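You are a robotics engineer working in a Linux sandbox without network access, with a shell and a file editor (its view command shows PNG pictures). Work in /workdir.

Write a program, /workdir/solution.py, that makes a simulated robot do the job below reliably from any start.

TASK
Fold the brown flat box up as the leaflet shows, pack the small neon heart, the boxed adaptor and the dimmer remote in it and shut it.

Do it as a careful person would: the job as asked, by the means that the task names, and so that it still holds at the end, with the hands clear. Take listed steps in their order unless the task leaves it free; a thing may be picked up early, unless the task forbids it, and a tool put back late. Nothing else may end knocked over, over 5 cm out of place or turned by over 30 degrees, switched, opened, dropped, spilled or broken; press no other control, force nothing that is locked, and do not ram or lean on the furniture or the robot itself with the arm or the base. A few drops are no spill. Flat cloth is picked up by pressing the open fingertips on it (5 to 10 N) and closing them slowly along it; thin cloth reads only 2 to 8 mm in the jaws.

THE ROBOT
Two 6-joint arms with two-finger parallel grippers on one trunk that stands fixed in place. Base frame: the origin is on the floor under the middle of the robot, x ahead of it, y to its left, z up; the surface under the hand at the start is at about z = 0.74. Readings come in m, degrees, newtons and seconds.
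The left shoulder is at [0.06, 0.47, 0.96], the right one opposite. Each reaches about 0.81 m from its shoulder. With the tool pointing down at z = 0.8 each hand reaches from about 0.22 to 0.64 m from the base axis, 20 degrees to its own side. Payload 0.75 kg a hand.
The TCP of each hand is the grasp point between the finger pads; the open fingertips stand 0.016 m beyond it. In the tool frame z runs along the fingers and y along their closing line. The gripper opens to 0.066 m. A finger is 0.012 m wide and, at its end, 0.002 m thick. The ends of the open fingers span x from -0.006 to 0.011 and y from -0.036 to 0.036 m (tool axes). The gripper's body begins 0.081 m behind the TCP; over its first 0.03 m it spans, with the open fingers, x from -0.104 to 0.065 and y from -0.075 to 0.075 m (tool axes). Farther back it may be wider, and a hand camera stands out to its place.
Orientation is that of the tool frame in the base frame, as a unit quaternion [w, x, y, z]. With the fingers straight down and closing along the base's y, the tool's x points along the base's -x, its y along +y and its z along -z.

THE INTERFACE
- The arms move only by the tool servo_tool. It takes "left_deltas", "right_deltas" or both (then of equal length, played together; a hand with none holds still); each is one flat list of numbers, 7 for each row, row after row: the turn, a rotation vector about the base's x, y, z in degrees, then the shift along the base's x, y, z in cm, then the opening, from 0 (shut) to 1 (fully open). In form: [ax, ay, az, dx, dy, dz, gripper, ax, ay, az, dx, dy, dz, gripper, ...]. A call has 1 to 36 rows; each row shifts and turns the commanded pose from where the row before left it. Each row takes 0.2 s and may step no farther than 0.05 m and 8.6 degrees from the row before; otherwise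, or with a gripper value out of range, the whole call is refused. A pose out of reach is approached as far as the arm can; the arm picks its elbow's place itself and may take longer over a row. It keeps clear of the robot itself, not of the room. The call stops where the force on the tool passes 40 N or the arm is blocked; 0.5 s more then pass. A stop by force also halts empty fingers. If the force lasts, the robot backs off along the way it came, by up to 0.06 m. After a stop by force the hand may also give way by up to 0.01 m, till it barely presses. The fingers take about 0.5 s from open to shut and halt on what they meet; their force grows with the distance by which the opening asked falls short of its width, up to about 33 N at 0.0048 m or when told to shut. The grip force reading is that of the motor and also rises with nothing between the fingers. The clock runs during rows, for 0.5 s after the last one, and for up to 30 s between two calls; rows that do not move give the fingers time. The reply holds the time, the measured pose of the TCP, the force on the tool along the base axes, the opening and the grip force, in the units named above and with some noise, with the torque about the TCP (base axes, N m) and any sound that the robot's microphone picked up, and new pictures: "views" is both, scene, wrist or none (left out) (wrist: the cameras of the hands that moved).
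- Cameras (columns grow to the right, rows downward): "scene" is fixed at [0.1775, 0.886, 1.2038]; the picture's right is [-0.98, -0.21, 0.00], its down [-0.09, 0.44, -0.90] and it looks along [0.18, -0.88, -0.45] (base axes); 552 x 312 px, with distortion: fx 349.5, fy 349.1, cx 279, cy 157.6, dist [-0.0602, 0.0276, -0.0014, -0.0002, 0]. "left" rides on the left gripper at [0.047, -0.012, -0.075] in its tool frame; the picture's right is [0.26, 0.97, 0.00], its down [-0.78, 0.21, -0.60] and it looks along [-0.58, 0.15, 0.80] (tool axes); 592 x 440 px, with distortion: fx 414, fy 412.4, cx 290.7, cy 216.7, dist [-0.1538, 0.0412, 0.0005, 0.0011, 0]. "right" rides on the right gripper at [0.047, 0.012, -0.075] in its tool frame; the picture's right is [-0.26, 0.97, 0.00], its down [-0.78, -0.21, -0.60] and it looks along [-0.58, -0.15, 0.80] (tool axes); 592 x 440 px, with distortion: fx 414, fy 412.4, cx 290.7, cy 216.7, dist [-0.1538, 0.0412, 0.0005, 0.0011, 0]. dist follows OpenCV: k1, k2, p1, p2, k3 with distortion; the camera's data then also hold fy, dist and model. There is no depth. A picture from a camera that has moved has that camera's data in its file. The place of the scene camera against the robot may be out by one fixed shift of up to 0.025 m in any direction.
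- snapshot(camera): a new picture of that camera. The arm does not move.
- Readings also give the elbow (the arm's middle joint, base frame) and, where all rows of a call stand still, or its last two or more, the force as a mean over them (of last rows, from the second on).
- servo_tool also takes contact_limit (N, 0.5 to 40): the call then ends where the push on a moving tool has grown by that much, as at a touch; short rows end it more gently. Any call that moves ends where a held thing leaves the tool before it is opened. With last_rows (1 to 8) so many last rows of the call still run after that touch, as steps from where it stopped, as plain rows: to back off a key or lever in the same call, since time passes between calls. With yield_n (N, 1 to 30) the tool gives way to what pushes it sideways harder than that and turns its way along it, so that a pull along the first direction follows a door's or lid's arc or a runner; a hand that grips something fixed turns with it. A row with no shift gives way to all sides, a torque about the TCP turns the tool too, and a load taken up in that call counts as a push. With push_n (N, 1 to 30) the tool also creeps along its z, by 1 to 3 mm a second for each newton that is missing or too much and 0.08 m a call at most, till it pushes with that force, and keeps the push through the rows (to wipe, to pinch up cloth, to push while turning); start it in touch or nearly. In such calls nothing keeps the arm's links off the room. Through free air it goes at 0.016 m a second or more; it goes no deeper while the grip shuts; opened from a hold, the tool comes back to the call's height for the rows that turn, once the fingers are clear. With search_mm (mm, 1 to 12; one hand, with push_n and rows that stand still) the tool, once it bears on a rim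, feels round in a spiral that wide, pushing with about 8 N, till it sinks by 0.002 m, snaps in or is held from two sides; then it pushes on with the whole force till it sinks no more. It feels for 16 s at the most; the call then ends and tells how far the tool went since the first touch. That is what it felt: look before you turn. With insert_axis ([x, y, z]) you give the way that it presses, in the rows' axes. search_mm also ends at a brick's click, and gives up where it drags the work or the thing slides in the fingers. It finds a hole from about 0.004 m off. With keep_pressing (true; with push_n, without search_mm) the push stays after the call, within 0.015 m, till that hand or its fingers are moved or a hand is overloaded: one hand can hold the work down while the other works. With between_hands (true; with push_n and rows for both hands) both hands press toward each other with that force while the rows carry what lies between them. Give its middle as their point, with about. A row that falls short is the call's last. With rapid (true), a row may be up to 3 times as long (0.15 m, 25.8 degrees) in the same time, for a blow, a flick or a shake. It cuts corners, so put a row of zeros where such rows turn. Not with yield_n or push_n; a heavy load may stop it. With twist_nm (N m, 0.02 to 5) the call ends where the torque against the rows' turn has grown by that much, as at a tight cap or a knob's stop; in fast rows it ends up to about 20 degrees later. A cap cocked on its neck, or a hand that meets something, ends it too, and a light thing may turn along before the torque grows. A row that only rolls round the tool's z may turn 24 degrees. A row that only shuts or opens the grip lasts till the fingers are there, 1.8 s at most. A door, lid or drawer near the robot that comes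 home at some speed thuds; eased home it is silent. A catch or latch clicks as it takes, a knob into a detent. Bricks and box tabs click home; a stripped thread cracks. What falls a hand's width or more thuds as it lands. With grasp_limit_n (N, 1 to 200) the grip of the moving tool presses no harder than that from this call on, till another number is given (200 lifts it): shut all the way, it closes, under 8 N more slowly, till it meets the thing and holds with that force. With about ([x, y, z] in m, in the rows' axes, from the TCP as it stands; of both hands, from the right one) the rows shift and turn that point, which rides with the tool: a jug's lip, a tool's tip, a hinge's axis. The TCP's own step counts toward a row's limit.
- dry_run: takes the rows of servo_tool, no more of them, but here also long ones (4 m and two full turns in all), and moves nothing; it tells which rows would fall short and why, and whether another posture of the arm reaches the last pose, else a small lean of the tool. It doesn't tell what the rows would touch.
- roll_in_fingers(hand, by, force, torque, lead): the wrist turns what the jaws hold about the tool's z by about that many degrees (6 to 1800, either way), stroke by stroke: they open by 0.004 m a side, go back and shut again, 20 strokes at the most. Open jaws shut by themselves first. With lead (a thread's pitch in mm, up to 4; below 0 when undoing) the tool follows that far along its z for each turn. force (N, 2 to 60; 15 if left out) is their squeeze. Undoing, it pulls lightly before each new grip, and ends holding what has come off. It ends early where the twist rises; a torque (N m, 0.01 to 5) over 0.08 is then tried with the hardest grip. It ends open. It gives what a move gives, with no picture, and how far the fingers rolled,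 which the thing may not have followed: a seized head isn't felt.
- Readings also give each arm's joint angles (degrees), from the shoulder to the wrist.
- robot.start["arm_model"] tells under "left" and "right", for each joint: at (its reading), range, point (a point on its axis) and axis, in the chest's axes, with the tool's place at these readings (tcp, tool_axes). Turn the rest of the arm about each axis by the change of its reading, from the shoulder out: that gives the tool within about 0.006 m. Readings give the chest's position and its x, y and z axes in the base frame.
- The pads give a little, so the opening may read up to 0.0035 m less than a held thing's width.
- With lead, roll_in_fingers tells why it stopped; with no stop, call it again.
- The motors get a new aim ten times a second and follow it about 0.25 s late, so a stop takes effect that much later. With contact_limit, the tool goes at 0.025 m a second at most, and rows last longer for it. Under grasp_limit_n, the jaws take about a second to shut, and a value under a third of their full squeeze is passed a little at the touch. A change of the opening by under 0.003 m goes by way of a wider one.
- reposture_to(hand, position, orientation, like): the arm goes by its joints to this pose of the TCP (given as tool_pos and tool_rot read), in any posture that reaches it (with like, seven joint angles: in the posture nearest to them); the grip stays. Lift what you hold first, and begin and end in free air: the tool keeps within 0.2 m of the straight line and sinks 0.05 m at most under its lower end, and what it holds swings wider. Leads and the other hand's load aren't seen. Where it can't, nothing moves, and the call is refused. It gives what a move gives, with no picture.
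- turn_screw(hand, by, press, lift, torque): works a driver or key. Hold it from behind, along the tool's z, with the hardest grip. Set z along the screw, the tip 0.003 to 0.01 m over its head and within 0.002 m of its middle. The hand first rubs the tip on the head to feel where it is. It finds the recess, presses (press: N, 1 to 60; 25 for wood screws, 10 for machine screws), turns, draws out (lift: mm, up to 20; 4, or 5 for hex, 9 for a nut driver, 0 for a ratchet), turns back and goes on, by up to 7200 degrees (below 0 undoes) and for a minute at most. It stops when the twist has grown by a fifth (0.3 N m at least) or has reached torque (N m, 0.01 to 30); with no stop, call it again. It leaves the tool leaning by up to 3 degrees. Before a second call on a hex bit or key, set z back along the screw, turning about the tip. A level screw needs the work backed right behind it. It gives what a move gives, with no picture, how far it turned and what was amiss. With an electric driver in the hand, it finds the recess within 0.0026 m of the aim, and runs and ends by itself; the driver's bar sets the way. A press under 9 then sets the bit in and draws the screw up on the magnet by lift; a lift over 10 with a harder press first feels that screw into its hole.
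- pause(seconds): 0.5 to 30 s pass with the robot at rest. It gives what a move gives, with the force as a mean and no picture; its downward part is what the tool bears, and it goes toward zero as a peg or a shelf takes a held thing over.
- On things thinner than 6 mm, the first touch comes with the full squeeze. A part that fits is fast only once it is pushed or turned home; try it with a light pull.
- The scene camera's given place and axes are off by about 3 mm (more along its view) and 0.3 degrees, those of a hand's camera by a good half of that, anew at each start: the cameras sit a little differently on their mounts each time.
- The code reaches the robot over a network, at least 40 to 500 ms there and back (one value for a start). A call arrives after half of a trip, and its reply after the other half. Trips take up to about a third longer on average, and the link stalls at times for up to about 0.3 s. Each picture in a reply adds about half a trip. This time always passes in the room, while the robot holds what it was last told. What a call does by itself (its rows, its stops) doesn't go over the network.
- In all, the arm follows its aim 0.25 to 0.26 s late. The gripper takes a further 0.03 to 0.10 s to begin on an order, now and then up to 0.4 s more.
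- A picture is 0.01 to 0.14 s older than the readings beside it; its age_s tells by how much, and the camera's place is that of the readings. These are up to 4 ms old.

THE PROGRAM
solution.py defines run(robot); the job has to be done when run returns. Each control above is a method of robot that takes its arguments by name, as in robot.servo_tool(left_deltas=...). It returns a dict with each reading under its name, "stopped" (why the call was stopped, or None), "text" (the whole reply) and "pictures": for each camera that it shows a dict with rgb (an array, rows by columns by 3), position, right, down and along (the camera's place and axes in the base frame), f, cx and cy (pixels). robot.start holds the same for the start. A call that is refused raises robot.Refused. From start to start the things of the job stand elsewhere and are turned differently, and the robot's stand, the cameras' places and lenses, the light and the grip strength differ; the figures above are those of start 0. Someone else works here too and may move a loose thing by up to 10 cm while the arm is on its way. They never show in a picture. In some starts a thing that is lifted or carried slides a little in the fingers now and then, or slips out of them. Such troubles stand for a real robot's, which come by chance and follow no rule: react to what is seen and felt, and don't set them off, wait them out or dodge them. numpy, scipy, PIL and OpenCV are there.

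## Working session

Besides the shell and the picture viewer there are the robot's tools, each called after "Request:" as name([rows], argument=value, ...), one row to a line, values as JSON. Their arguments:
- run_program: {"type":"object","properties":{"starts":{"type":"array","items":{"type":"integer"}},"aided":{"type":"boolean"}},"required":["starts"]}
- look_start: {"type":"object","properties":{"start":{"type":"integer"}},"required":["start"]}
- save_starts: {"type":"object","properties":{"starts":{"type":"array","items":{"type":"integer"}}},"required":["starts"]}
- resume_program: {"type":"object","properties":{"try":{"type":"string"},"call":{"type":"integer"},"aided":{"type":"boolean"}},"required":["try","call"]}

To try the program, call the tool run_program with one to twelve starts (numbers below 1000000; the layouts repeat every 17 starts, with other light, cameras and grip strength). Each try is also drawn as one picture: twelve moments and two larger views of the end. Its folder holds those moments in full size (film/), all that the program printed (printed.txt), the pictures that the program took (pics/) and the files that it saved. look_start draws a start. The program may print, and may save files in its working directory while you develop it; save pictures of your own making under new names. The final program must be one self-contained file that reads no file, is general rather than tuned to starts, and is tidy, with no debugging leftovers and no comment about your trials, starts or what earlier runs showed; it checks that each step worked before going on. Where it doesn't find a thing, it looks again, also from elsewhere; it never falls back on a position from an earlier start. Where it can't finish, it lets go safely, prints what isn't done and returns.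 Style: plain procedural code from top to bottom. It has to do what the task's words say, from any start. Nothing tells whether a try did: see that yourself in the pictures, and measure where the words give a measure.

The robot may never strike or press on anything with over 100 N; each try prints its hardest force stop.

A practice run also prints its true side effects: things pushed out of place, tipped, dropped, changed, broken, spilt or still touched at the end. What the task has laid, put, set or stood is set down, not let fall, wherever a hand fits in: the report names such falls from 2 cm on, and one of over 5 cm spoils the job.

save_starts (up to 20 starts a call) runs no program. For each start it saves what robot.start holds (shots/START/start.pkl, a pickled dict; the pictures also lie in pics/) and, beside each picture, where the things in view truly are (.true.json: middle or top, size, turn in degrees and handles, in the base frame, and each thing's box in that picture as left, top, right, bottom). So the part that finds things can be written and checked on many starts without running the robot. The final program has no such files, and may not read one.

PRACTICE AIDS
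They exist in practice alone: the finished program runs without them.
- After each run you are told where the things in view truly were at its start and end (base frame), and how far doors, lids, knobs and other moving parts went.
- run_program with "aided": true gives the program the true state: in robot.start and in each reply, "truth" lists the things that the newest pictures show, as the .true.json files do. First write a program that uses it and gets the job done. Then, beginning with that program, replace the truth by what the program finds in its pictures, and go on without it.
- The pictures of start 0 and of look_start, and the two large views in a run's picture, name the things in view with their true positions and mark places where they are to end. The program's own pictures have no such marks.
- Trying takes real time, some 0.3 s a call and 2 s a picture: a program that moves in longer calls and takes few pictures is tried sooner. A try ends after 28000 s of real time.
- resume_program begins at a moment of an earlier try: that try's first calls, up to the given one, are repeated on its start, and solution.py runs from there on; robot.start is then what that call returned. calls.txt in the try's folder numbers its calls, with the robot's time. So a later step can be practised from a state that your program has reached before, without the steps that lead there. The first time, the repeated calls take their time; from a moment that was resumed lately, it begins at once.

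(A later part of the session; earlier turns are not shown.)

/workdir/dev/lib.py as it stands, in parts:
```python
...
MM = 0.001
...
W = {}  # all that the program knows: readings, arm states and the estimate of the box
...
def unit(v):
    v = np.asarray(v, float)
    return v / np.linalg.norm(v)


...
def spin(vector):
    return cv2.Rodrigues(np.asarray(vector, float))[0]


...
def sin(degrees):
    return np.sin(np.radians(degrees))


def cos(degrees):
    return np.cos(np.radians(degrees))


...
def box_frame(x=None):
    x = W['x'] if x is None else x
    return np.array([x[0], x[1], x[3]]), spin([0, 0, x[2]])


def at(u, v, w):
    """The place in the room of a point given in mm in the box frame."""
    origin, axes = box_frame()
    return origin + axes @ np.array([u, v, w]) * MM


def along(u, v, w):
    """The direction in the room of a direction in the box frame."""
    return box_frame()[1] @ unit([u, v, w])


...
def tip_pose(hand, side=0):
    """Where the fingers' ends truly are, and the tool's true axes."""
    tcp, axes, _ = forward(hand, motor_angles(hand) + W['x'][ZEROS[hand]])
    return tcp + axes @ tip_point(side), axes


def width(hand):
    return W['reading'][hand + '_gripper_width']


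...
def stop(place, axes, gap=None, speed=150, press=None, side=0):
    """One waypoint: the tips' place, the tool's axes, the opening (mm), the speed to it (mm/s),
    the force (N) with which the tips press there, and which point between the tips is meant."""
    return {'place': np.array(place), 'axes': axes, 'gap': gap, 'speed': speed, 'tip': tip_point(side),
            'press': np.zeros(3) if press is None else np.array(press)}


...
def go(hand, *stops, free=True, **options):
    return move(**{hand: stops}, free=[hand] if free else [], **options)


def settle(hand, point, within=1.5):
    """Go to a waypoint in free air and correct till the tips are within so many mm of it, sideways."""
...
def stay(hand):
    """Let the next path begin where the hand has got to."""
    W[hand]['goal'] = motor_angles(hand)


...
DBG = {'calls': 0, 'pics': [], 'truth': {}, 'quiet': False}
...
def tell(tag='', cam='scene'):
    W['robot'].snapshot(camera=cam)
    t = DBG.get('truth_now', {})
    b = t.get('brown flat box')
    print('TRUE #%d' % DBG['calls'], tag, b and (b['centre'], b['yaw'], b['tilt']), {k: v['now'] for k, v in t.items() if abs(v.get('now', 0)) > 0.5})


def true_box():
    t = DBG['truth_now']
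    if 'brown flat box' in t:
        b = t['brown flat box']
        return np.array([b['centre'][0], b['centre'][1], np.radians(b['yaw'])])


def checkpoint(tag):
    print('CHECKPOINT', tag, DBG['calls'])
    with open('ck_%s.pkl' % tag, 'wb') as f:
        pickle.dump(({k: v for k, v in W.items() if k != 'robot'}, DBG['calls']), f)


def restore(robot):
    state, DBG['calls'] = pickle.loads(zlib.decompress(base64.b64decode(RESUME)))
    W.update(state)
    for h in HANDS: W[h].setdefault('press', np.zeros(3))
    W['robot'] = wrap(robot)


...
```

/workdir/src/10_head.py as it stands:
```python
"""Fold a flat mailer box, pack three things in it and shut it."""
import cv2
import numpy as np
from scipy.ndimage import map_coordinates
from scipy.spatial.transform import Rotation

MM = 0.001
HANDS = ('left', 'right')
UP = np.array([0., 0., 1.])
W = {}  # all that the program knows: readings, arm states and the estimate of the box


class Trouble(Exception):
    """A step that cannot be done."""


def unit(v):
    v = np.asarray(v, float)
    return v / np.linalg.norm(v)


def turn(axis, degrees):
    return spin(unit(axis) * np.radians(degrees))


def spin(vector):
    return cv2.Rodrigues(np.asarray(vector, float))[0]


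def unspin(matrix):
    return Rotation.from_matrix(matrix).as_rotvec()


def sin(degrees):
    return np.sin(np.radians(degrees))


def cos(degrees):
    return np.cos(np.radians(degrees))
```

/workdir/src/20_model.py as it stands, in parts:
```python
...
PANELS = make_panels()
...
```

```bash
cd /workdir; cat src/40_see.py dev/debug.py dev/build.py
```

```text
# ---------------------------------------------------------------- seeing the box

CAMERA_PLACE = np.array([0.047, -0.0125, -0.0754])
CAMERA_AXES = Rotation.from_matrix([[0.255, -0.776, -0.577], [0.967, 0.205, 0.151], [0., -0.596, 0.803]]).as_matrix()


def set_up_estimate():
    W['x'] = np.zeros(SIZE)
    W['x'][3] = 0.74
    spread = np.full(SIZE, 1e-4)
    spread[BOX] = 0.03, 0.03, 0.1, 0.001
    for hand in HANDS:
        spread[ZEROS[hand]] = np.radians([0.6, 0.5, 0.6, 1.0, 2.5, 2.5])
        spread[MOUNT[hand]] = [0.001] * 3 + [0.003] * 3
    W['P'] = np.diag(spread ** 2)


def doubt(index, spread):
    """Widen the estimate's spread of some values, as after a thing was touched."""
    index = np.arange(SIZE)[index]
    W['P'][index, index] += np.square(spread)


def take_picture(hand):
    """A hand camera's picture together with the arm's state."""
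    picture = dict(W['robot'].snapshot(camera=hand)['pictures'][hand])
    picture.update(hand=hand, q=motor_angles(hand), width=width(hand))
    debug_picture(picture)
    return picture


def camera_pose(picture, x):
    """The camera's place and axes, and their derivative (shift, turn) by the estimate."""
    hand = picture['hand']
    flip = np.diag([1, 1 if hand == 'left' else -1, 1])
    tcp, axes, jacobian = forward(hand, picture['q'] + x[ZEROS[hand]] + x[PLAY])
    mount = x[MOUNT[hand]]
    place = tcp + axes @ (flip @ CAMERA_PLACE + mount[:3])
    view = axes @ spin(mount[3:]) @ flip @ CAMERA_AXES @ np.diag([flip[1, 1], 1, 1])
    slope = np.zeros((6, SIZE))
    jacobian[:3] += np.cross(jacobian[3:].T, place - tcp).T
    slope[:, ZEROS[hand]] = slope[:, PLAY] = jacobian
    slope[:, MOUNT[hand]] = np.kron(np.eye(2), axes)
    return place, view, slope


def project(picture, place, view, points):
    """Pixels of points, and whether they lie in the picture."""
    local = (points - place) @ view
    depth = np.maximum(local[..., 2], 1e-3)
    a, b = local[..., 0] / depth, local[..., 1] / depth
    k1, k2, p1, p2 = picture['dist'][:4]
    r2 = a * a + b * b
    bend = 1 + k1 * r2 + k2 * r2 * r2
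    column = picture['f'] * (a * bend + 2 * p1 * a * b + p2 * (r2 + 2 * a * a)) + picture['cx']
    row = picture['fy'] * (b * bend + p1 * (r2 + 2 * b * b) + 2 * p2 * a * b) + picture['cy']
    rows, columns = picture['rgb'].shape[:2]
    seen = (local[..., 2] > 0.02) & (r2 < 1.5) & (column > 2) & (column < columns - 3) & (row > 2) & (row < rows - 3)
    return np.stack([column, row], -1), seen


def flat_edges():
    """Points along the flat blank's outline, with the outline's direction at them (m)."""
    outlines = [np.array(panel[3], float) for panel in PANELS.values()]
    points, ways = [], []
    for outline in outlines + [np.array(slot) for slot in SLOTS]:
        for a, b in zip(outline, np.roll(outline, -1, 0)):
            count = max(1, int(np.linalg.norm(b - a) / 4))
            way = unit(b - a)
            for t in (np.arange(count) + 0.5) / count:
                point = a + (b - a) * t
                beside = point + 4 * np.array([way[1], -way[0]])
                covered = any(cv2.pointPolygonTest(o.astype('f4'), beside, False) >= 0 for o in outlines)
                if not covered or not any(outline is o for o in outlines):
                    points.append([*point, CARD])
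                    ways.append([*way, 0])
    return np.array(points) * MM, np.array(ways)


FLAT_POINTS, FLAT_WAYS = flat_edges()


def brownness(rgb):
    rgb = cv2.GaussianBlur(rgb.astype('f4'), (0, 0), 0.7)
    return 0.3 * rgb[..., 0] + 0.7 * rgb[..., 1] - rgb[..., 2]


def robot_mask(rgb):
    """Pixels on or next to the black parts of the robot."""
    dark = (cv2.GaussianBlur(rgb.max(2), (0, 0), 1) < 60).astype('u1')
    return cv2.dilate(cv2.morphologyEx(dark, cv2.MORPH_OPEN, np.ones((7, 7))), np.ones((9, 9))).astype('f4')


def sample(image, pixels, outside):
    return map_coordinates(image, [pixels[..., 1], pixels[..., 0]], order=1, cval=outside)


def fit_flat(picture):
    """Correct the estimate by the flat blank's outline in one picture."""
    W['x'][PLAY] = 0
    W['P'][PLAY] = W['P'][:, PLAY] = 0
    doubt(PLAY, np.radians(0.07))
    brown, mask = brownness(picture['rgb']), robot_mask(picture['rgb'])
    prior, firmness = W['x'], np.linalg.inv(W['P'])
    x = prior.copy()
    for reach in (40, 40, 30, 20, 12, 8, 5, 3, 3):
        place, view, slope = camera_pose(picture, x)
        origin, axes = box_frame(x)
        points = origin + FLAT_POINTS @ axes.T
        pixels, seen = project(picture, place, view, points)
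        gradient = np.stack([project(picture, place, view, points + e * 1e-5)[0] - pixels for e in np.eye(3)], -1) / 1e-5
        way = np.einsum('nij,nj->ni', gradient, FLAT_WAYS @ axes.T)
        normal = np.c_[-way[:, 1], way[:, 0]] / (np.linalg.norm(way, axis=1)[:, None] + 1e-9)
        steps = np.arange(-reach - 1.5, reach + 1.6, 0.5)
        line = pixels[:, None] + normal[:, None] * steps[:, None]
        profile = sample(brown, line, np.nan)
        drop = np.nan_to_num(profile[:, :-6] - profile[:, 6:]) * (sample(mask, line[:, 3:-3], 1) < 0.01)
        steps = steps[3:-3]
        best = np.argmax((drop * np.exp(-(steps / (1.5 * reach)) ** 2))[:, 1:-1], 1) + 1
        a, b, c = (drop[np.arange(len(best)), best + k] for k in (-1, 0, 1))
        offset = steps[best] + 0.5 * np.clip(0.5 * (a - c) / (a - 2 * b + c - 1e-9), -1, 1)
        seen &= sample(mask, pixels, 1) < 0.01
        good = seen & (b > 10)
        pull = np.einsum('ni,nij->nj', normal, gradient)[good]
        rows = -np.c_[pull, np.cross(points[good] - place, pull)] @ slope
        rows[:, [0, 1, 3]] = pull
        rows[:, 2] = np.cross(points[good] - origin, pull)[:, 2]
        offset, step, noise = offset[good], np.zeros(SIZE), max(0.6, reach / 6)
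        for k in range(6):
            weight = 1 / (1 + ((offset - rows @ step) / (noise * (1 + 8 / (1 + k * k)))) ** 2) / (3 * noise) ** 2
            total = firmness + rows.T @ (rows * weight[:, None])
            step = np.linalg.solve(total, rows.T @ (weight * offset) + firmness @ (prior - x))
        x = x + step
    share = np.sum(np.abs(offset - rows @ step) < 1.2) / max(seen.sum(), 1)
    debug_fit(picture, seen.sum(), share, x)
    if share < 0.6 or seen.sum() < 40:
        return False
    W['x'], W['P'] = x, np.linalg.inv(total)
    return True


import pickle, base64, zlib, time
np.set_printoptions(precision=3, suppress=True, linewidth=200)
DBG = {'calls': 0, 'pics': [], 'truth': {}, 'quiet': False}
SHORT = {'left side': 'side-', 'right side': 'side+', 'front wall': 'front', 'back wall': 'back', 'wall top': 'top', 'inner wall': 'inner',
         'left front ear': 'front ear-', 'right front ear': 'front ear+', 'left back ear': 'back ear-', 'right back ear': 'back ear+',
         'lid': 'lid', 'lid flap': 'flap', 'left lid wing': 'wing-', 'right lid wing': 'wing+'}


def wrap(robot):
    def proxy(name):
        def call(**k):
            if name != 'dry_run':
                DBG['calls'] += 1
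            r = getattr(robot, name)(**k)
            if 'truth' in r:
                DBG['truth_now'] = things(r)
                DBG['truth'].update(things(r))
            return r
        return staticmethod(call)
    if 'truth' in robot.start:
        DBG['truth'].update(things(robot.start))
    return type('R', (), dict({n: proxy(n) for n in ('servo_tool', 'snapshot', 'pause', 'dry_run', 'reposture_to')}, start=robot.start, Refused=robot.Refused))


def things(r):
    t = r['truth']
    t = t['things'] if isinstance(t, dict) else t
    return {SHORT.get(a['name'].replace('brown flat box ', ''), a['name']): a for a in t}


def in_box(p):
    o, A = box_frame()
    return A.T @ (p - o) * 1000


def debug_call(paths):
    r = W['reading']
    if DBG['quiet'] and not r['stopped']:
        return
    s = '#%d t%.0f' % (DBG['calls'], r['clock'])
    for h in paths:
        p, A = tip_pose(h)
        g, B, _ = forward(h, W[h]['goal'] + W['x'][ZEROS[h]])
        R = box_frame()[1].T
        s += ' %s %s e%s F%s w%.1f' % (h[0], in_box(p).round(1), (R @ (p - g - B @ TIP) * 1000).round(1), (R @ r[h + '_force']).round(0), width(h) * 1000)
    extra = [l for l in r['text'].split('\n') if not l.startswith(('left_', 'right_', 'clock', 'chest', 'left joints', 'right joints'))]
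    print(s, *extra)


def debug_picture(picture):
    n = len(DBG['pics'])
    DBG['pics'].append(n)
    with open('pic_%03d.pkl' % DBG['calls'], 'wb') as f:
        pickle.dump(dict(picture=picture, W={k: v for k, v in W.items() if k != 'robot'}, truth=DBG.get('truth_now')), f)


def tell(tag='', cam='scene'):
    W['robot'].snapshot(camera=cam)
    t = DBG.get('truth_now', {})
    b = t.get('brown flat box')
    print('TRUE #%d' % DBG['calls'], tag, b and (b['centre'], b['yaw'], b['tilt']), {k: v['now'] for k, v in t.items() if abs(v.get('now', 0)) > 0.5})


def true_box():
    t = DBG['truth_now']
    if 'brown flat box' in t:
        b = t['brown flat box']
        return np.array([b['centre'][0], b['centre'][1], np.radians(b['yaw'])])


def checkpoint(tag):
    print('CHECKPOINT', tag, DBG['calls'])
    with open('ck_%s.pkl' % tag, 'wb') as f:
        pickle.dump(({k: v for k, v in W.items() if k != 'robot'}, DBG['calls']), f)


def restore(robot):
    state, DBG['calls'] = pickle.loads(zlib.decompress(base64.b64decode(RESUME)))
    W.update(state)
    for h in HANDS: W[h].setdefault('press', np.zeros(3))
    W['robot'] = wrap(robot)


def debug_fit(picture, n, share, x):
    if not DBG['quiet'] or share < 0.8:
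        print('fit', picture['hand'], n, round(share, 2), x[BOX], np.degrees(x[ZEROS[picture['hand']]]))

"""build.py main.py [checkpoint.pkl]: dev build of solution.py"""
import sys, glob, base64, zlib, pickle
t = ''.join(open(f).read() for f in sorted(glob.glob('src/[1-8]*.py'))) + open('dev/debug.py').read()
if len(sys.argv) > 2:
    s, n = pickle.load(open(sys.argv[2], 'rb')); s['reading'] = {k: v for k, v in s['reading'].items() if k != 'pictures'}
    t += 'RESUME = %r\n' % base64.b64encode(zlib.compress(pickle.dumps((s, n)))).decode(); print('resume at call', n)
else: t += 'RESUME = None\n'
open('dev/lib.py', 'w').write(t)
t += open(sys.argv[1]).read()
open('solution.py', 'w').write(t); compile(t, 's', 'exec')
```

```bash
cd /workdir; cat dev/e8.py; echo ------; cat dev/e9.py; echo -----; cat dev/e3.py; echo ----; cat dev/pv.py; cat dev/m.py; ls start0/pics shots/0 shots/0/pics 2>/dev/null; ls runs/025_start4 runs/025_start4/* | head -40
```

```text
T = tool_axes
def ratchet(hand, name, crease, out, length, flip, tops, N=10):
    crease, out = np.array(crease, float), np.array(out, float)
    o = along(*out, 0)
    def axes(beta):
        return T(along(*(out * sin(beta)), -cos(beta)), flip * along(*out, 0))
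    spot = crease + out * (length + 6 - 66)
    go(hand, stop(tip_pose(hand)[0] * [1, 1, 0] + UP * 0.87, tip_pose(hand)[1]), stop(at(*spot, 110), axes(0), 66, side=-33 * flip))
    for top in tops:
        settle(hand, stop(at(*spot, 20), axes(-2), 66, side=-33 * flip))
        go(hand, stop(at(*spot, 1), axes(-2), speed=20, side=-33 * flip), free=False)
        stay(hand); p = tip_pose(hand, -33 * flip)[0]; f = 12
        go(hand, stop(p, axes(-2.2), press=-UP * f, side=-33 * flip), free=False)
        go(hand, stop(p, axes(-2.2), 45, press=-UP * f, side=-30 * flip), free=False, grasp_limit_n=5)
        log = []
        for b in [0] + list(range(12, top, 12)) + [top]:
            half = width(hand) / MM / 2
            go(hand, stop(p, axes(b), speed=30, press=-UP * f, side=-half * flip), free=False, grasp_limit_n=N)
            r = W['reading']; log += ['|b%d w%.1f N%.0f Fz%.0f' % (b, width(hand) * 1000, r[hand + '_finger_force'], r[hand + '_force'][2])]
            if r[hand + '_finger_force'] < 1: break
        take_picture(hand); log += ['at', DBG['truth_now'].get(name, {}).get('now')]
        stay(hand); p = tip_pose(hand, -half * flip)[0]
        go(hand, stop(p, axes(max(0, b - 20)), speed=60, press=-UP * 8, side=-half * flip), free=False)
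        go(hand, stop(p + UP * 0.003, axes(max(0, b - 20)), 66, side=-33 * flip), stop(at(*spot, 30), axes(0), side=-33 * flip), free=False, grasp_limit_n=200)
        take_picture(hand); t = DBG['truth_now']
        b = true_box()
        print(name, *log, '-> rest', t.get(name, {}).get('now'), 'moved', None if b is None else ((b - W['x'][:3]) * [1000, 1000, 57]).round(0))
        if b is not None: W['x'][:3] = b
def run(robot):
    restore(robot); DBG['quiet'] = True
    go('right', stop([0.33, -0.3, 1.0], T([0, 0, -1], [0, 1, 0])))
    for a in [('side-', (-96.5, 20), (-1, 0), 53.2, -1), ('side+', (96.5, 20), (1, 0), 53.2, 1)]:
        try: ratchet('left', *a, (30, 45, 30))
        except Trouble as e: print(a[0], e)
    checkpoint('pre')
------
T = tool_axes
def hold(hand, u, v, A, f=14):
    go(hand, stop(at(u, v, 70), A, 40), stop(at(u, v, 20), A, 40, speed=80))
    go(hand, stop(at(u, v, -1), A, speed=30), free=False)
    stay(hand); go(hand, stop(tip_pose(hand)[0], A, press=-UP * f), free=False)
def run(robot):
    restore(robot); DBG['quiet'] = True
    s = -1
    def fin(u, w, tilt=0, **k):
        return stop(at(s * u, 40, w), T(along(-s * sin(tilt), 0, -cos(tilt)), along(1, 0, 0)), 66, side=33 * s, **k)
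    def arc(a, c, tilt=0, **k):
        if a <= 90:
            return fin(96.5 + 52.2 * cos(a) + 1.5 * sin(a) - c * sin(tilt), 1.5 + 52.2 * sin(a) - 1.5 * cos(a) - c * cos(tilt), tilt, **k)
        return fin(96.5 + (53.2 - c) * cos(a) + 1.5 * sin(a), 1.5 + (53.2 - c) * sin(a) - 1.5 * cos(a), tilt, **k)
    go('left', stop(tip_pose('left')[0] + UP * 0.08, tip_pose('left')[1]), fin(152, 100))
    hold('right', 30, -55, T(along(0, 0.8, -1), along(-1, 0, 0)))
    go('left', fin(152, 30), fin(151, 6, speed=50))
    DBG['quiet'] = False
    go('left', *[arc(a, 16, 0, speed=40) for a in (25, 35, 45, 55, 65, 75)], free=False)
    for top, secs in ((125, 0), (125, 0), (125, 4), (125, 10), (125, 25)):
        go('left', *[arc(a, 16, 0, speed=80) for a in range(50, top + 1, 15)], free=False); tell(top)
        if secs: W['reading'] = W['robot'].pause(seconds=secs); tell('after %d s %s' % (secs, W['reading']['left_force']))
        DBG['quiet'] = True; go('left', *[arc(a, 16, 0, speed=100) for a in range(top, 30, -15)], free=False); tell('released'); DBG['quiet'] = False
    W['robot'].pause(seconds=20); tell('20 s later')
-----
def begin(robot):
    W['robot'] = wrap(robot); W['reading'] = robot.start
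    set_up_estimate(); set_up_arms(robot.start)
    b = DBG['truth']['brown flat box']
    W['x'][:3] = b['centre'][0], b['centre'][1], np.radians(b['yaw'])
    W['P'][:3, :3] = np.diag([0.0005, 0.0005, 0.005]) ** 2
    T = tool_axes
    go('right', stop([0.33, -0.25, 1.0], T([0, 0, -1], [0, 1, 0])))
    for p, z, y in [((-40, 120, 250), (-.4, 0, -1), (0, 1, 0)), ((0, 130, 150), (0, 0, -1), (1, 0, 0)), ((-60, 60, 110), (0.2, -0.2, -1), (0.5, 1, 0)), ((-60, 60, 130), (0, 0, -1), (-0.6, 1, 0))]:
        settle('left', at(*p), T(along(*z), along(*y)), within=5)
        fit_flat(take_picture('left'))
    go('left', stop([0.33, 0.35, 1.0], T([0, 0, -1], [0, 1, 0])))
    for p, z, y in [((-40, -160, 200), (0, 0.1, -1), (-1, 0.3, 0)), ((-90, -120, 150), (0, 0.2, -1), (0, 1, 0)), ((0, -140, 100), (0, 0.4, -1), (-1, 0, 0))]:
        settle('right', at(*p), T(along(*z), along(*y)), within=5)
        fit_flat(take_picture('right'))
    print(W['x'], np.sqrt(np.diag(W['P'])))
    checkpoint('cal')
def run(robot):
    begin(robot)
----
"""pv.py run cols scale [crop x0,y0,x1,y1] [calls...]: montage of the program's pictures"""
import sys,glob,pickle,cv2,numpy as np
run,cols,sc=glob.glob('runs/%s*'%sys.argv[1])[0],int(sys.argv[2]),float(sys.argv[3]);a=sys.argv[4:]
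crop=[int(v) for v in a.pop(0).split(',')] if a and ',' in a[0] else [0,0,592,440]
ims=[]
for f in sorted(glob.glob(run+'/pic_*.pkl')):
    n=int(f[-7:-4])
    if a and str(n) not in a: continue
    im=pickle.load(open(f,'rb'))['picture']['rgb'][crop[1]:crop[3],crop[0]:crop[2]]
    im=cv2.resize((255*(im/255)**0.8).astype('u1'),None,fx=sc,fy=sc,interpolation=cv2.INTER_CUBIC if sc>1 else cv2.INTER_AREA);cv2.putText(im,str(n),(4,16),0,0.55,(255,255,0),2);ims.append(im)
H=max(i.shape[0] for i in ims);Wd=max(i.shape[1] for i in ims);ims=[np.pad(i,((0,H-i.shape[0]),(0,Wd-i.shape[1]),(0,0))) for i in ims]
while len(ims)%cols:ims.append(ims[0]*0)
cv2.imwrite('tmp/a.png',np.vstack([np.hstack(ims[i:i+cols]) for i in range(0,len(ims),cols)])[...,::-1])
import sys
from PIL import Image, ImageDraw
# montage: m.py out cols scale files...
out,cols,sc=sys.argv[1],int(sys.argv[2]),float(sys.argv[3]);fs=sys.argv[4:]
ims=[Image.open(f).convert('RGB') for f in fs]
ims=[i.resize((int(i.width*sc),int(i.height*sc)),Image.LANCZOS) for i in ims]
w=max(i.width for i in ims);h=max(i.height for i in ims)
W=Image.new('RGB',(w*cols,h*((len(ims)+cols-1)//cols)))
for k,i in enumerate(ims):
    ImageDraw.Draw(i).text((3,3),'/'.join(fs[k].split('/')[-3::2]),fill=(255,255,0))
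    W.paste(i,((k%cols)*w,(k//cols)*h))
W.save(out)
shots/0:
pics
start.pkl

shots/0/pics:
000_left.json
000_left.png
000_left.true.json
000_right.json
000_right.png
000_right.true.json
000_scene.json
000_scene.png
000_scene.true.json

start0/pics:
000_left.json
000_left.png
000_right.json
000_right.png
000_scene.json
000_scene.png
runs/025_start4/calls.txt
runs/025_start4/film.png
runs/025_start4/printed.txt
runs/025_start4/solution.py

runs/025_start4:
calls.txt
film
film.png
pics
printed.txt
solution.py

runs/025_start4/film:
00_126s.png
01_141s.png
02_146s.png
03_148s.png
04_153s.png
05_160s.png
06_173s.png
07_175s.png
08_203s.png
09_203s.png
10_226s.png
11_227s.png

runs/025_start4/pics:
118_left.json
118_left.png
128_scene.json
128_scene.png
130_scene.json
130_scene.png
132_scene.json
132_scene.png
134_scene.json
134_scene.png
136_scene.json
136_scene.png
```

View /workdir/start0/pics/000_scene.png

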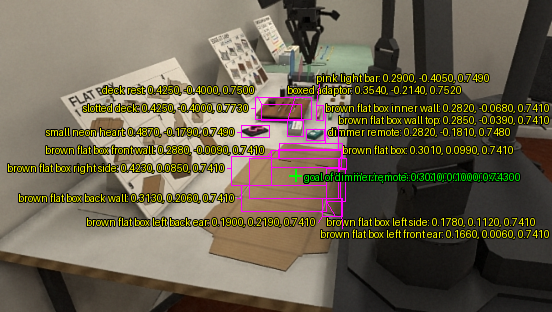

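View /workdir/start0/pics/000_left.png

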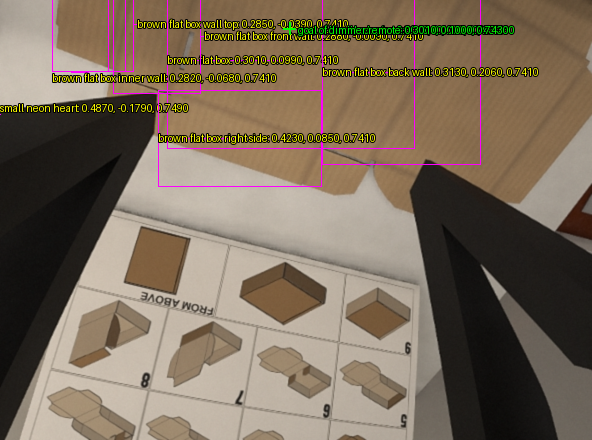

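```bash
cd /workdir; cat > tmp/lay.py <<'E'
import json,glob,numpy as np,cv2,sys
sys.path.insert(0,'dev')
src=open('src/10_head.py').read()+open('src/20_model.py').read(); exec(src)
tiles=[]
for s in range(17):
    T={}
    for f in glob.glob(f'shots/{s}/pics/*.true.json'):
        t=json.load(open(f)); t=t['things'] if isinstance(t,dict) else t
        for a in t: T[a['name']]=a
    im=np.full((480,260,3),255,'u1')
    px=lambda p:(int((p[0]-0.08)*400),int((0.65-p[1])*400))
    for y in np.arange(-0.5,0.7,0.1): cv2.line(im,px((0,y)),px((1,y)),(230,230,230) if abs(y)>0.01 else (150,150,150))
    for x in np.arange(0.1,0.8,0.1): cv2.line(im,px((x,-1)),px((x,1)),(230,230,230))
    b=T['brown flat box'];R=turn(UP,b['yaw'])[:2,:2]
    for P in PANELS.values():
        cv2.polylines(im,[np.array([px(b['centre'][:2]+R@np.array(p)/1000) for p in P[3]])],True,(40,100,160))
        cv2.polylines(im,[np.array([px(np.array([0.385,0.12])+np.array(p)/1000) for p in P[3]])],True,(150,220,150))
    out=[]
    for n,a in T.items():
        if n.startswith('brown') or n.startswith('goal') or 'size' not in a: continue
        c=a.get('centre',a.get('top'));R=turn(UP,a.get('yaw',0))[:2,:2];sz=np.array(a['size'][:2])/2
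        it=n in('small neon heart','boxed adaptor','dimmer remote')
        cv2.polylines(im,[np.array([px(c[:2]+R@(sz*k)) for k in((1,1),(1,-1),(-1,-1),(-1,1))])],True,(200,0,200) if it else (0,0,0))
        if not it: out.append(n)
    cv2.putText(im,str(s),(5,20),0,0.6,(0,0,0),2);tiles.append(im)
    if s<3:print(s,out)
tiles.append(tiles[0]*0)
cv2.imwrite('tmp/a.png',np.vstack([np.hstack(tiles[i:i+6]) for i in(0,6,12)]))
E
python3 tmp/lay.py
```

```text
0 ['slotted deck', 'deck rest', 'pink light bar']
1 ['leaflet']
2 ['green light bar', 'pink light bar', 'blue light bar']
```

View /workdir/tmp/a.png

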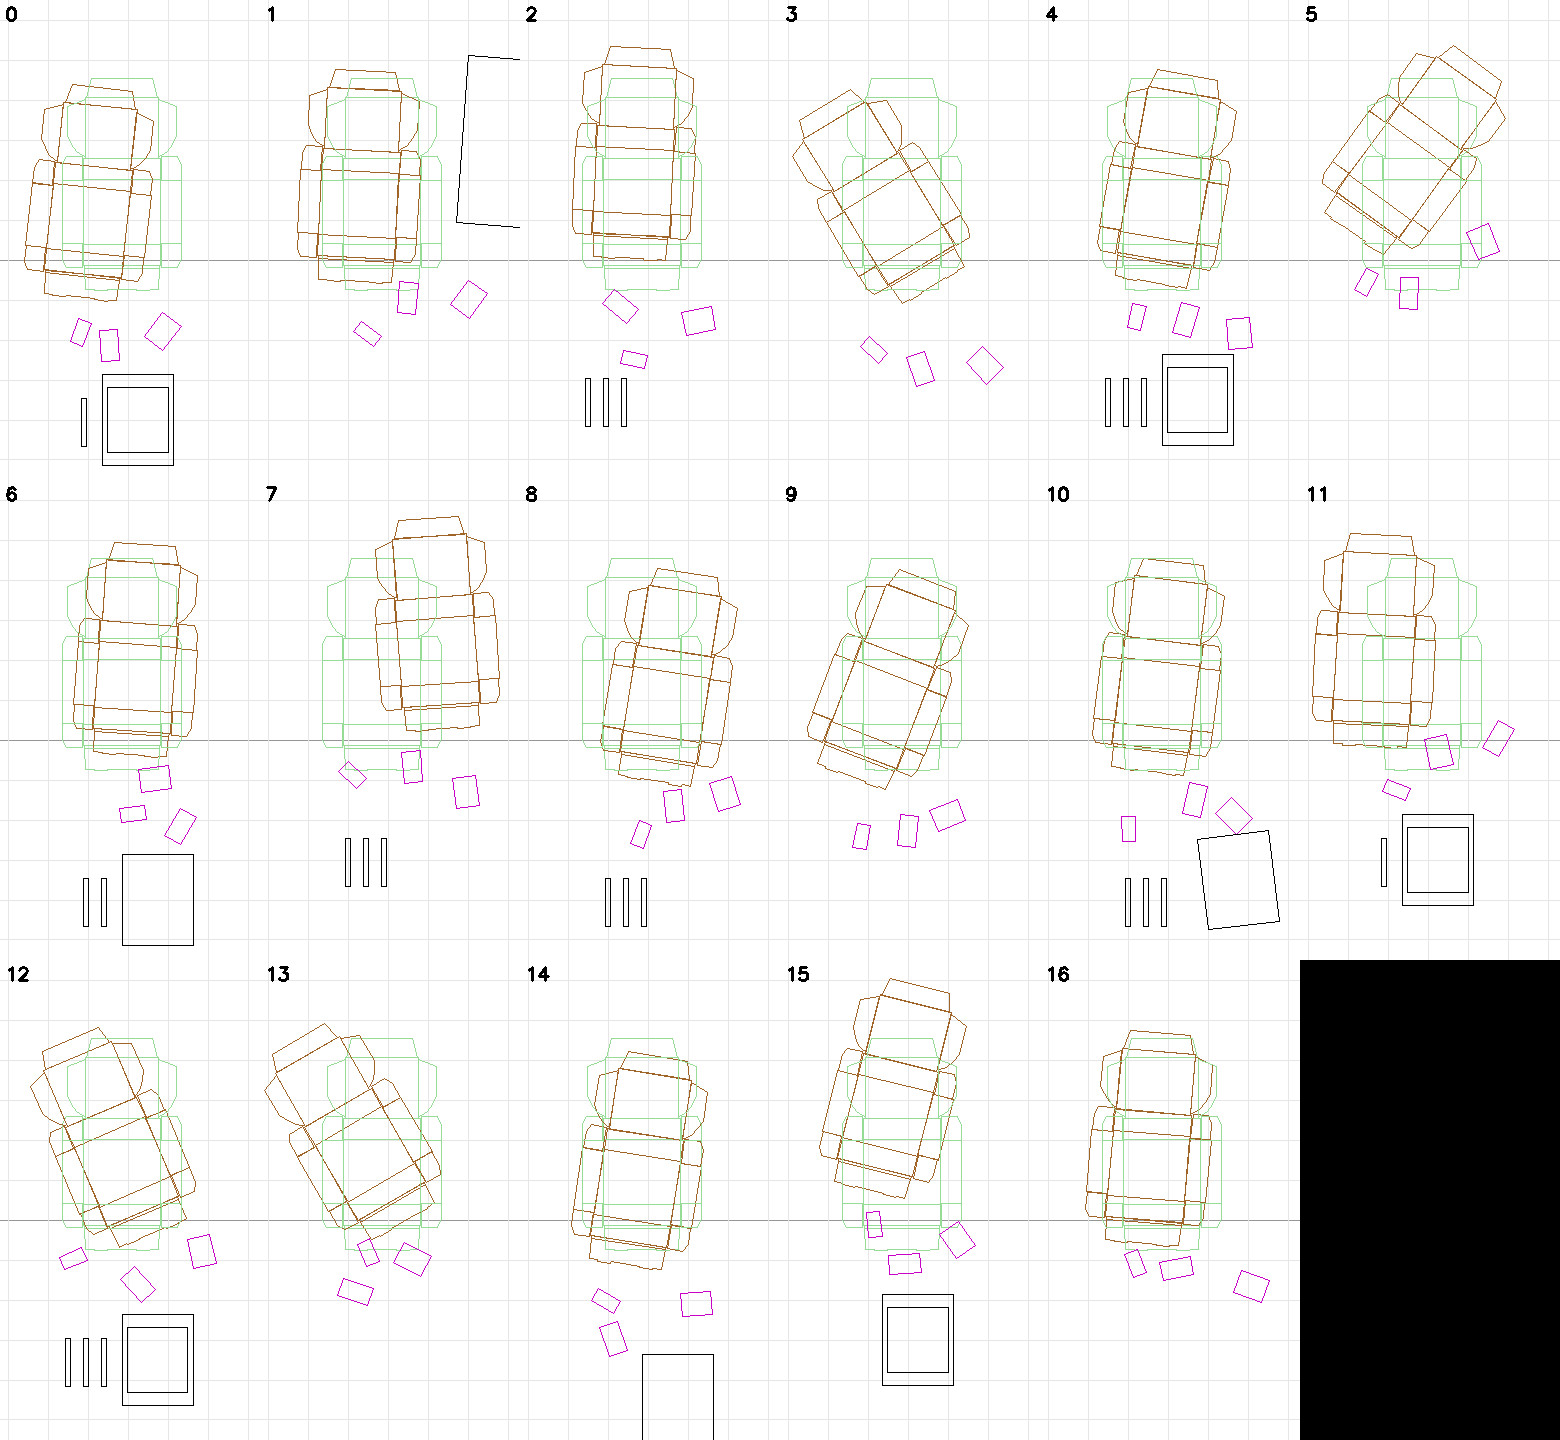

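```bash
cd /workdir
cat > dev/f1.py <<'E'
T = tool_axes
def look(tag=''):
    tell(tag); b = true_box()
    if b is not None: W['x'][:3] = b
def rise(hand, z=0.87):
    p, A = tip_pose(hand)
    go(hand, stop([p[0], p[1], max(p[2], z)], A))
def drag(hand, goal, u=0, v=20):
    A = T([0, 0, -1], along(1, 0, 0))
    go(hand, stop(at(u, v, 110), A, 66), stop(at(u, v, 20), A, speed=100))
    go(hand, stop(at(u, v, 1), A, speed=25), free=False)
    stay(hand); p = tip_pose(hand)[0]
    go(hand, stop(p, A, press=-UP * 8), free=False)
    o, R = box_frame(); Q = spin([0, 0, np.radians(goal[2]) - W['x'][2]])
    p2 = np.r_[goal[:2], o[2]] + Q @ (p - o)
    go(hand, stop(p2, Q @ A, speed=60, press=-UP * 8 + 3 * unit(p2 - p)), free=False)
    stay(hand); p = tip_pose(hand)[0]
    go(hand, stop(p + UP * 0.03, Q @ A, speed=60))
    look('dragged')
def cycle(hand, name, crease, out, length, flip, theta, top=46, N=10):
    crease, out = np.array(crease, float), np.array(out, float)
    axes = lambda beta: T(along(*(out * sin(beta)), -cos(beta)), flip * along(*out, 0))
    inside = 60 - length if theta < 20 else 8
    gap = min(66, inside + length * cos(theta) + (6 if theta < 20 else 12))
    spot = crease - out * inside
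    tip = -flip * gap / 2
    go(hand, stop(at(*spot, 25 + length * sin(theta)), axes(-2), gap, side=tip), grasp_limit_n=200)
    settle(hand, stop(at(*spot, max(20, 8 + length * sin(theta))), axes(-2), side=tip))
    go(hand, stop(at(*spot, 12), axes(-2), speed=60, side=tip), stop(at(*spot, 1), axes(-2), speed=20, side=tip), free=False)
    stay(hand); p = tip_pose(hand, tip)[0]; f = -UP * 12
    go(hand, stop(p, axes(-2.2), press=f, side=tip), free=False)
    go(hand, stop(p, axes(-2.2), gap - 20, press=f, side=tip + 3 * flip), free=False, grasp_limit_n=5)
    log = []
    for b in [0] + list(range(12, top, 12)) + [top] * 5:
        g = width(hand) / MM
        go(hand, stop(p, axes(b), max(0, g - 10), speed=30, press=f, side=-g / 2 * flip), free=False, grasp_limit_n=N)
        r = W['reading']; log += ['|b%d w%.0f N%.0f z%.0f' % (b, width(hand) * 1000, r[hand + '_finger_force'], r[hand + '_force'][2])]
        if r[hand + '_finger_force'] < 1 and theta < 20: break
    tell('held')
    g = width(hand) / MM
    stay(hand); p = tip_pose(hand, -g / 2 * flip)[0]
    back = max(0, b - 30) if g > 20 else 0
    go(hand, stop(p, axes(back), speed=60, press=-UP * 6, side=-g / 2 * flip), free=False)
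    wide = min(66, g + 25)
    go(hand, stop(p + UP * 0.005, axes(back), side=-g / 2 * flip), stop(p + UP * 0.007, axes(back), wide, side=-wide / 2 * flip), stop(p + UP * 0.065, axes(0), side=-wide / 2 * flip), free=False, grasp_limit_n=200)
    print(name, *log); look('rest')
    return DBG['truth'][name]['now']
def run(robot):
    restore(robot); DBG['quiet'] = True
    go('right', stop([0.33, -0.3, 1.0], T([0, 0, -1], [0, 1, 0])))
    rise('left')
    drag('left', (0.385, 0.22, 0))
    for a in [('side+', (96.5, 0), (1, 0), 53.2, 1), ('side-', (-96.5, 0), (-1, 0), 53.2, -1)]:
        theta = 0; rise('left')
        try:
            for k in range(5):
                theta = cycle('left', *a, theta)
                if theta > 70: break
        except Trouble as e: print(a[0], e)
    checkpoint('sides')
E
python3 dev/build.py dev/f1.py runs/006_start4/ck_cal.pkl
```

```text
resume at call 18
```

Request:
resume_program(try="006_start4", call=18, aided=true)

```text
start 4: the program ran to its end; ended at 201 s after 153 calls; force stops 1, the hardest at 41 N; side effects: none; picture: runs/026_start4/film.png
truly, at the start (base frame, m): brown flat box middle [0.391, 0.135, 0.741], turned -10.0 degrees; small neon heart middle [0.578, -0.184, 0.749], turned 95.0 degrees; brown flat box inside top [0.391, 0.137, 0.743], turned -10.0 degrees; boxed adaptor middle [0.445, -0.15, 0.752], turned -106.0 degrees; dimmer remote middle [0.322, -0.143, 0.748], turned -102.0 degrees; slotted deck middle [0.475, -0.35, 0.773], turned -90.0 degrees; brown flat box left side middle [0.27, 0.156, 0.741], turned to 0.0 degrees (shut 90.0, open 0.0); pink light bar middle [0.34, -0.355, 0.749], turned -90.0 degrees; deck rest middle [0.475, -0.35, 0.75], turned -90.0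 degrees; brown flat box left front ear middle [0.252, 0.05, 0.741], turned to -0.0 degrees (shut 90.0, open 0.0); brown flat box front wall middle [0.373, 0.028, 0.741], turned to -0.0 degrees (shut 90.0, open 0.0); green light bar middle [0.295, -0.355, 0.749], turned -90.0 degrees; brown flat box wall top middle [0.368, -0.001, 0.741], turned to -0.0 degrees (shut 90.0, open 0.0); brown flat box left back ear middle [0.288, 0.262, 0.741], turned to 0.0 degrees (shut 90.0, open 0.0); brown flat box back wall middle [0.409, 0.242, 0.741], turned to -0.0 degrees (shut 90.0, open 0.0); blue light bar middle [0.25, -0.355, 0.749], turned -90.0 degrees
truly, at the end (base frame, m): brown flat box middle [0.375, 0.217, 0.741], turned 0.0 degrees; small neon heart middle [0.578, -0.184, 0.749], turned 95.0 degrees; brown flat box inside top [0.375, 0.219, 0.743], turned 0.0 degrees; boxed adaptor middle [0.445, -0.15, 0.752], turned -106.0 degrees; dimmer remote middle [0.322, -0.143, 0.748], turned -102.0 degrees; brown flat box left side middle [0.252, 0.218, 0.742], turned to 0.0 degrees (shut 90.0, open 0.0); brown flat box left front ear middle [0.251, 0.111, 0.742], turned to 0.2 degrees (shut 90.0, open 0.0); brown flat box left back ear middle [0.253, 0.326, 0.742], turned to 0.5 degrees (shut 90.0, open 0.0); brown flat box front wall middle [0.374, 0.109, 0.742], turned to 0.0 degrees (shut 90.0, open 0.0); brown flat box back wall middle [0.376, 0.326, 0.741], turned to 0.0 degrees (shut 90.0, open 0.0); brown flat box wall top middle [0.374, 0.079, 0.742], turned to -0.0 degrees (shut 90.0, open 0.0); brown flat box inner wall middle [0.374, 0.05, 0.742], turned to -0.0 degrees (shut 90.0, open 0.0); brown flat box right side middle [0.479, 0.217, 0.767], turned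 to 74.6 degrees (shut 90.0, open 0.0); brown flat box left lid wing middle [0.264, 0.433, 0.742], turned to 0.2 degrees (shut 90.0, open 0.0); brown flat box right front ear middle [0.478, 0.109, 0.767], turned to 0.0 degrees (shut 90.0, open 0.0); brown flat box right back ear middle [0.479, 0.324, 0.767], turned to 0.1 degrees (shut 90.0, open 0.0)
truly, parts that move: brown flat box left side turns from 90 (shut) to 0 (open) degrees: 0 at the start, 0 to 0.2 on the way, 0 at the end; brown flat box left front ear turns from 90 (shut) to 0 (open) degrees: -0 at the start, -0 to 0.2 on the way, 0.2 at the end; brown flat box front wall turns from 90 (shut) to 0 (open) degrees: -0 at the start, -0 to 0.5 on the way, 0 at the end; brown flat box wall top turns from 90 (shut) to 0 (open) degrees: -0 at the start, -0 to -0 on the way, -0 at the end; brown flat box left back ear turns from 90 (shut) to 0 (open) degrees: 0 at the start, 0 to 0.6 on the way, 0.5 at the end; brown flat box back wall turns from 90 (shut) to 0 (open) degrees: -0 at the start, -0 to 0.1 on the way, 0 at the end; brown flat box inner wall turns from 90 (shut) to 0 (open) degrees: -0 at the start, -0 to -0 on the way, -0 at the end; brown flat box right front ear turns from 90 (shut) to 0 (open) degrees: -0 at the start, -0 to 0.1 on the way, 0 at the end
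TRUE #26 dragged ([0.384, 0.208, 0.741], -7.0, 0) {}
TRUE #36 held ([0.385, 0.208, 0.741], -7.0, 0) {'side+': 2.0}
side+ |b0 w61 N9 z12 |b12 w61 N8 z14 |b24 w50 N0 z12
TRUE #39 rest ([0.387, 0.207, 0.741], -6.0, 0) {'side+': 2.0}
TRUE #48 held ([0.384, 0.208, 0.741], -6.0, 0) {'side+': 10.2}
side+ |b0 w62 N9 z13 |b12 w61 N8 z11 |b24 w50 N0 z8
TRUE #51 rest ([0.391, 0.206, 0.741], -5.0, 0) {'side+': 7.4}
TRUE #66 held ([0.383, 0.206, 0.741], -4.0, 0) {'side+': 55.3}
side+ |b0 w61 N9 z11 |b12 w56 N6 z9 |b24 w50 N12 z10 |b36 w50 N8 z9 |b46 w49 N7 z21 |b46 w49 N8 z22 |b46 w49 N9 z22 |b46 w49 N10 z22 |b46 w49 N9 z21
TRUE #69 rest ([0.378, 0.208, 0.741], -3.0, 0) {'side+': 27.4}
TRUE #86 held ([0.37, 0.208, 0.741], -3.0, 0) {'side+': 116.7}
side+ |b0 w46 N6 z10 |b12 w41 N8 z10 |b24 w40 N8 z9 |b36 w39 N8 z9 |b46 w38 N8 z22 |b46 w38 N8 z20 |b46 w38 N9 z22 |b46 w25 N0 z16 |b46 w14 N0 z18
TRUE #89 rest ([0.367, 0.21, 0.742], -3.0, 0) {'side+': 61.5}
TRUE #104 held ([0.357, 0.211, 0.741], -2.0, 0) {'side+': 130.4}
side+ |b0 w18 N1 z11 |b12 w12 N10 z10 |b24 w2 N18 z8 |b36 w3 N11 z18 |b46 w3 N10 z21 |b46 w3 N10 z19 |b46 w3 N11 z19 |b46 w3 N10 z19 |b46 w3 N10 z19
TRUE #107 rest ([0.356, 0.213, 0.741], -2.0, 0) {'side+': 75.2}
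TRUE #118 held ([0.356, 0.213, 0.741], -2.0, 0) {'side+': 75.2}
side- |b0 w38 N0 z0
TRUE #121 rest ([0.356, 0.213, 0.741], -2.0, 0) {'side+': 75.2}
TRUE #131 held ([0.356, 0.213, 0.741], -2.0, 0) {'side+': 75.2}
side- |b0 w48 N0 z1
TRUE #134 rest ([0.356, 0.213, 0.741], -2.0, 0) {'side+': 75.2}
TRUE #145 held ([0.352, 0.212, 0.742], -3.0, 0) {'side+': 75.0}
side- |b0 w38 N3 z22 |b12 w29 N0 z21
TRUE #148 rest ([0.342, 0.212, 0.741], -3.0, 0) {'back ear-': 0.6, 'side+': 74.9}
#151 t183 l [-103.5    6.6   17.7] e[19.2  6.6 -1.1] F[ 3. -1.  1.] w63.4 stops so far: 1, the hardest at 41 N stopped in row 1 (left hand): the force on the tool passed its limit at 41 N (the readings are from after the stop) (hand on the robot's body); the commanded pose is now the measured one
TRUE #158 held ([0.368, 0.217, 0.742], -1.0, 0) {'back ear-': 0.6, 'side+': 74.7}
side- |b0 w38 N0 z1
TRUE #161 rest ([0.368, 0.217, 0.741], -1.0, 0) {'back ear-': 0.6, 'side+': 74.7}
TRUE #168 held ([0.368, 0.217, 0.741], -1.0, 0) {'back ear-': 0.6, 'side+': 74.6}
side- |b0 w43 N0 z3
TRUE #171 rest ([0.375, 0.217, 0.741], 0.0, 0) {'side+': 74.6}
CHECKPOINT sides 171
```

```bash
cd /workdir; python3 dev/m.py tmp/a.png 3 0.8 runs/026_start4/film/0[2-7]*.png; python3 -c "
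from PIL import Image; print(Image.open('tmp/a.png').size)"
```

```text
(1536, 640)
```

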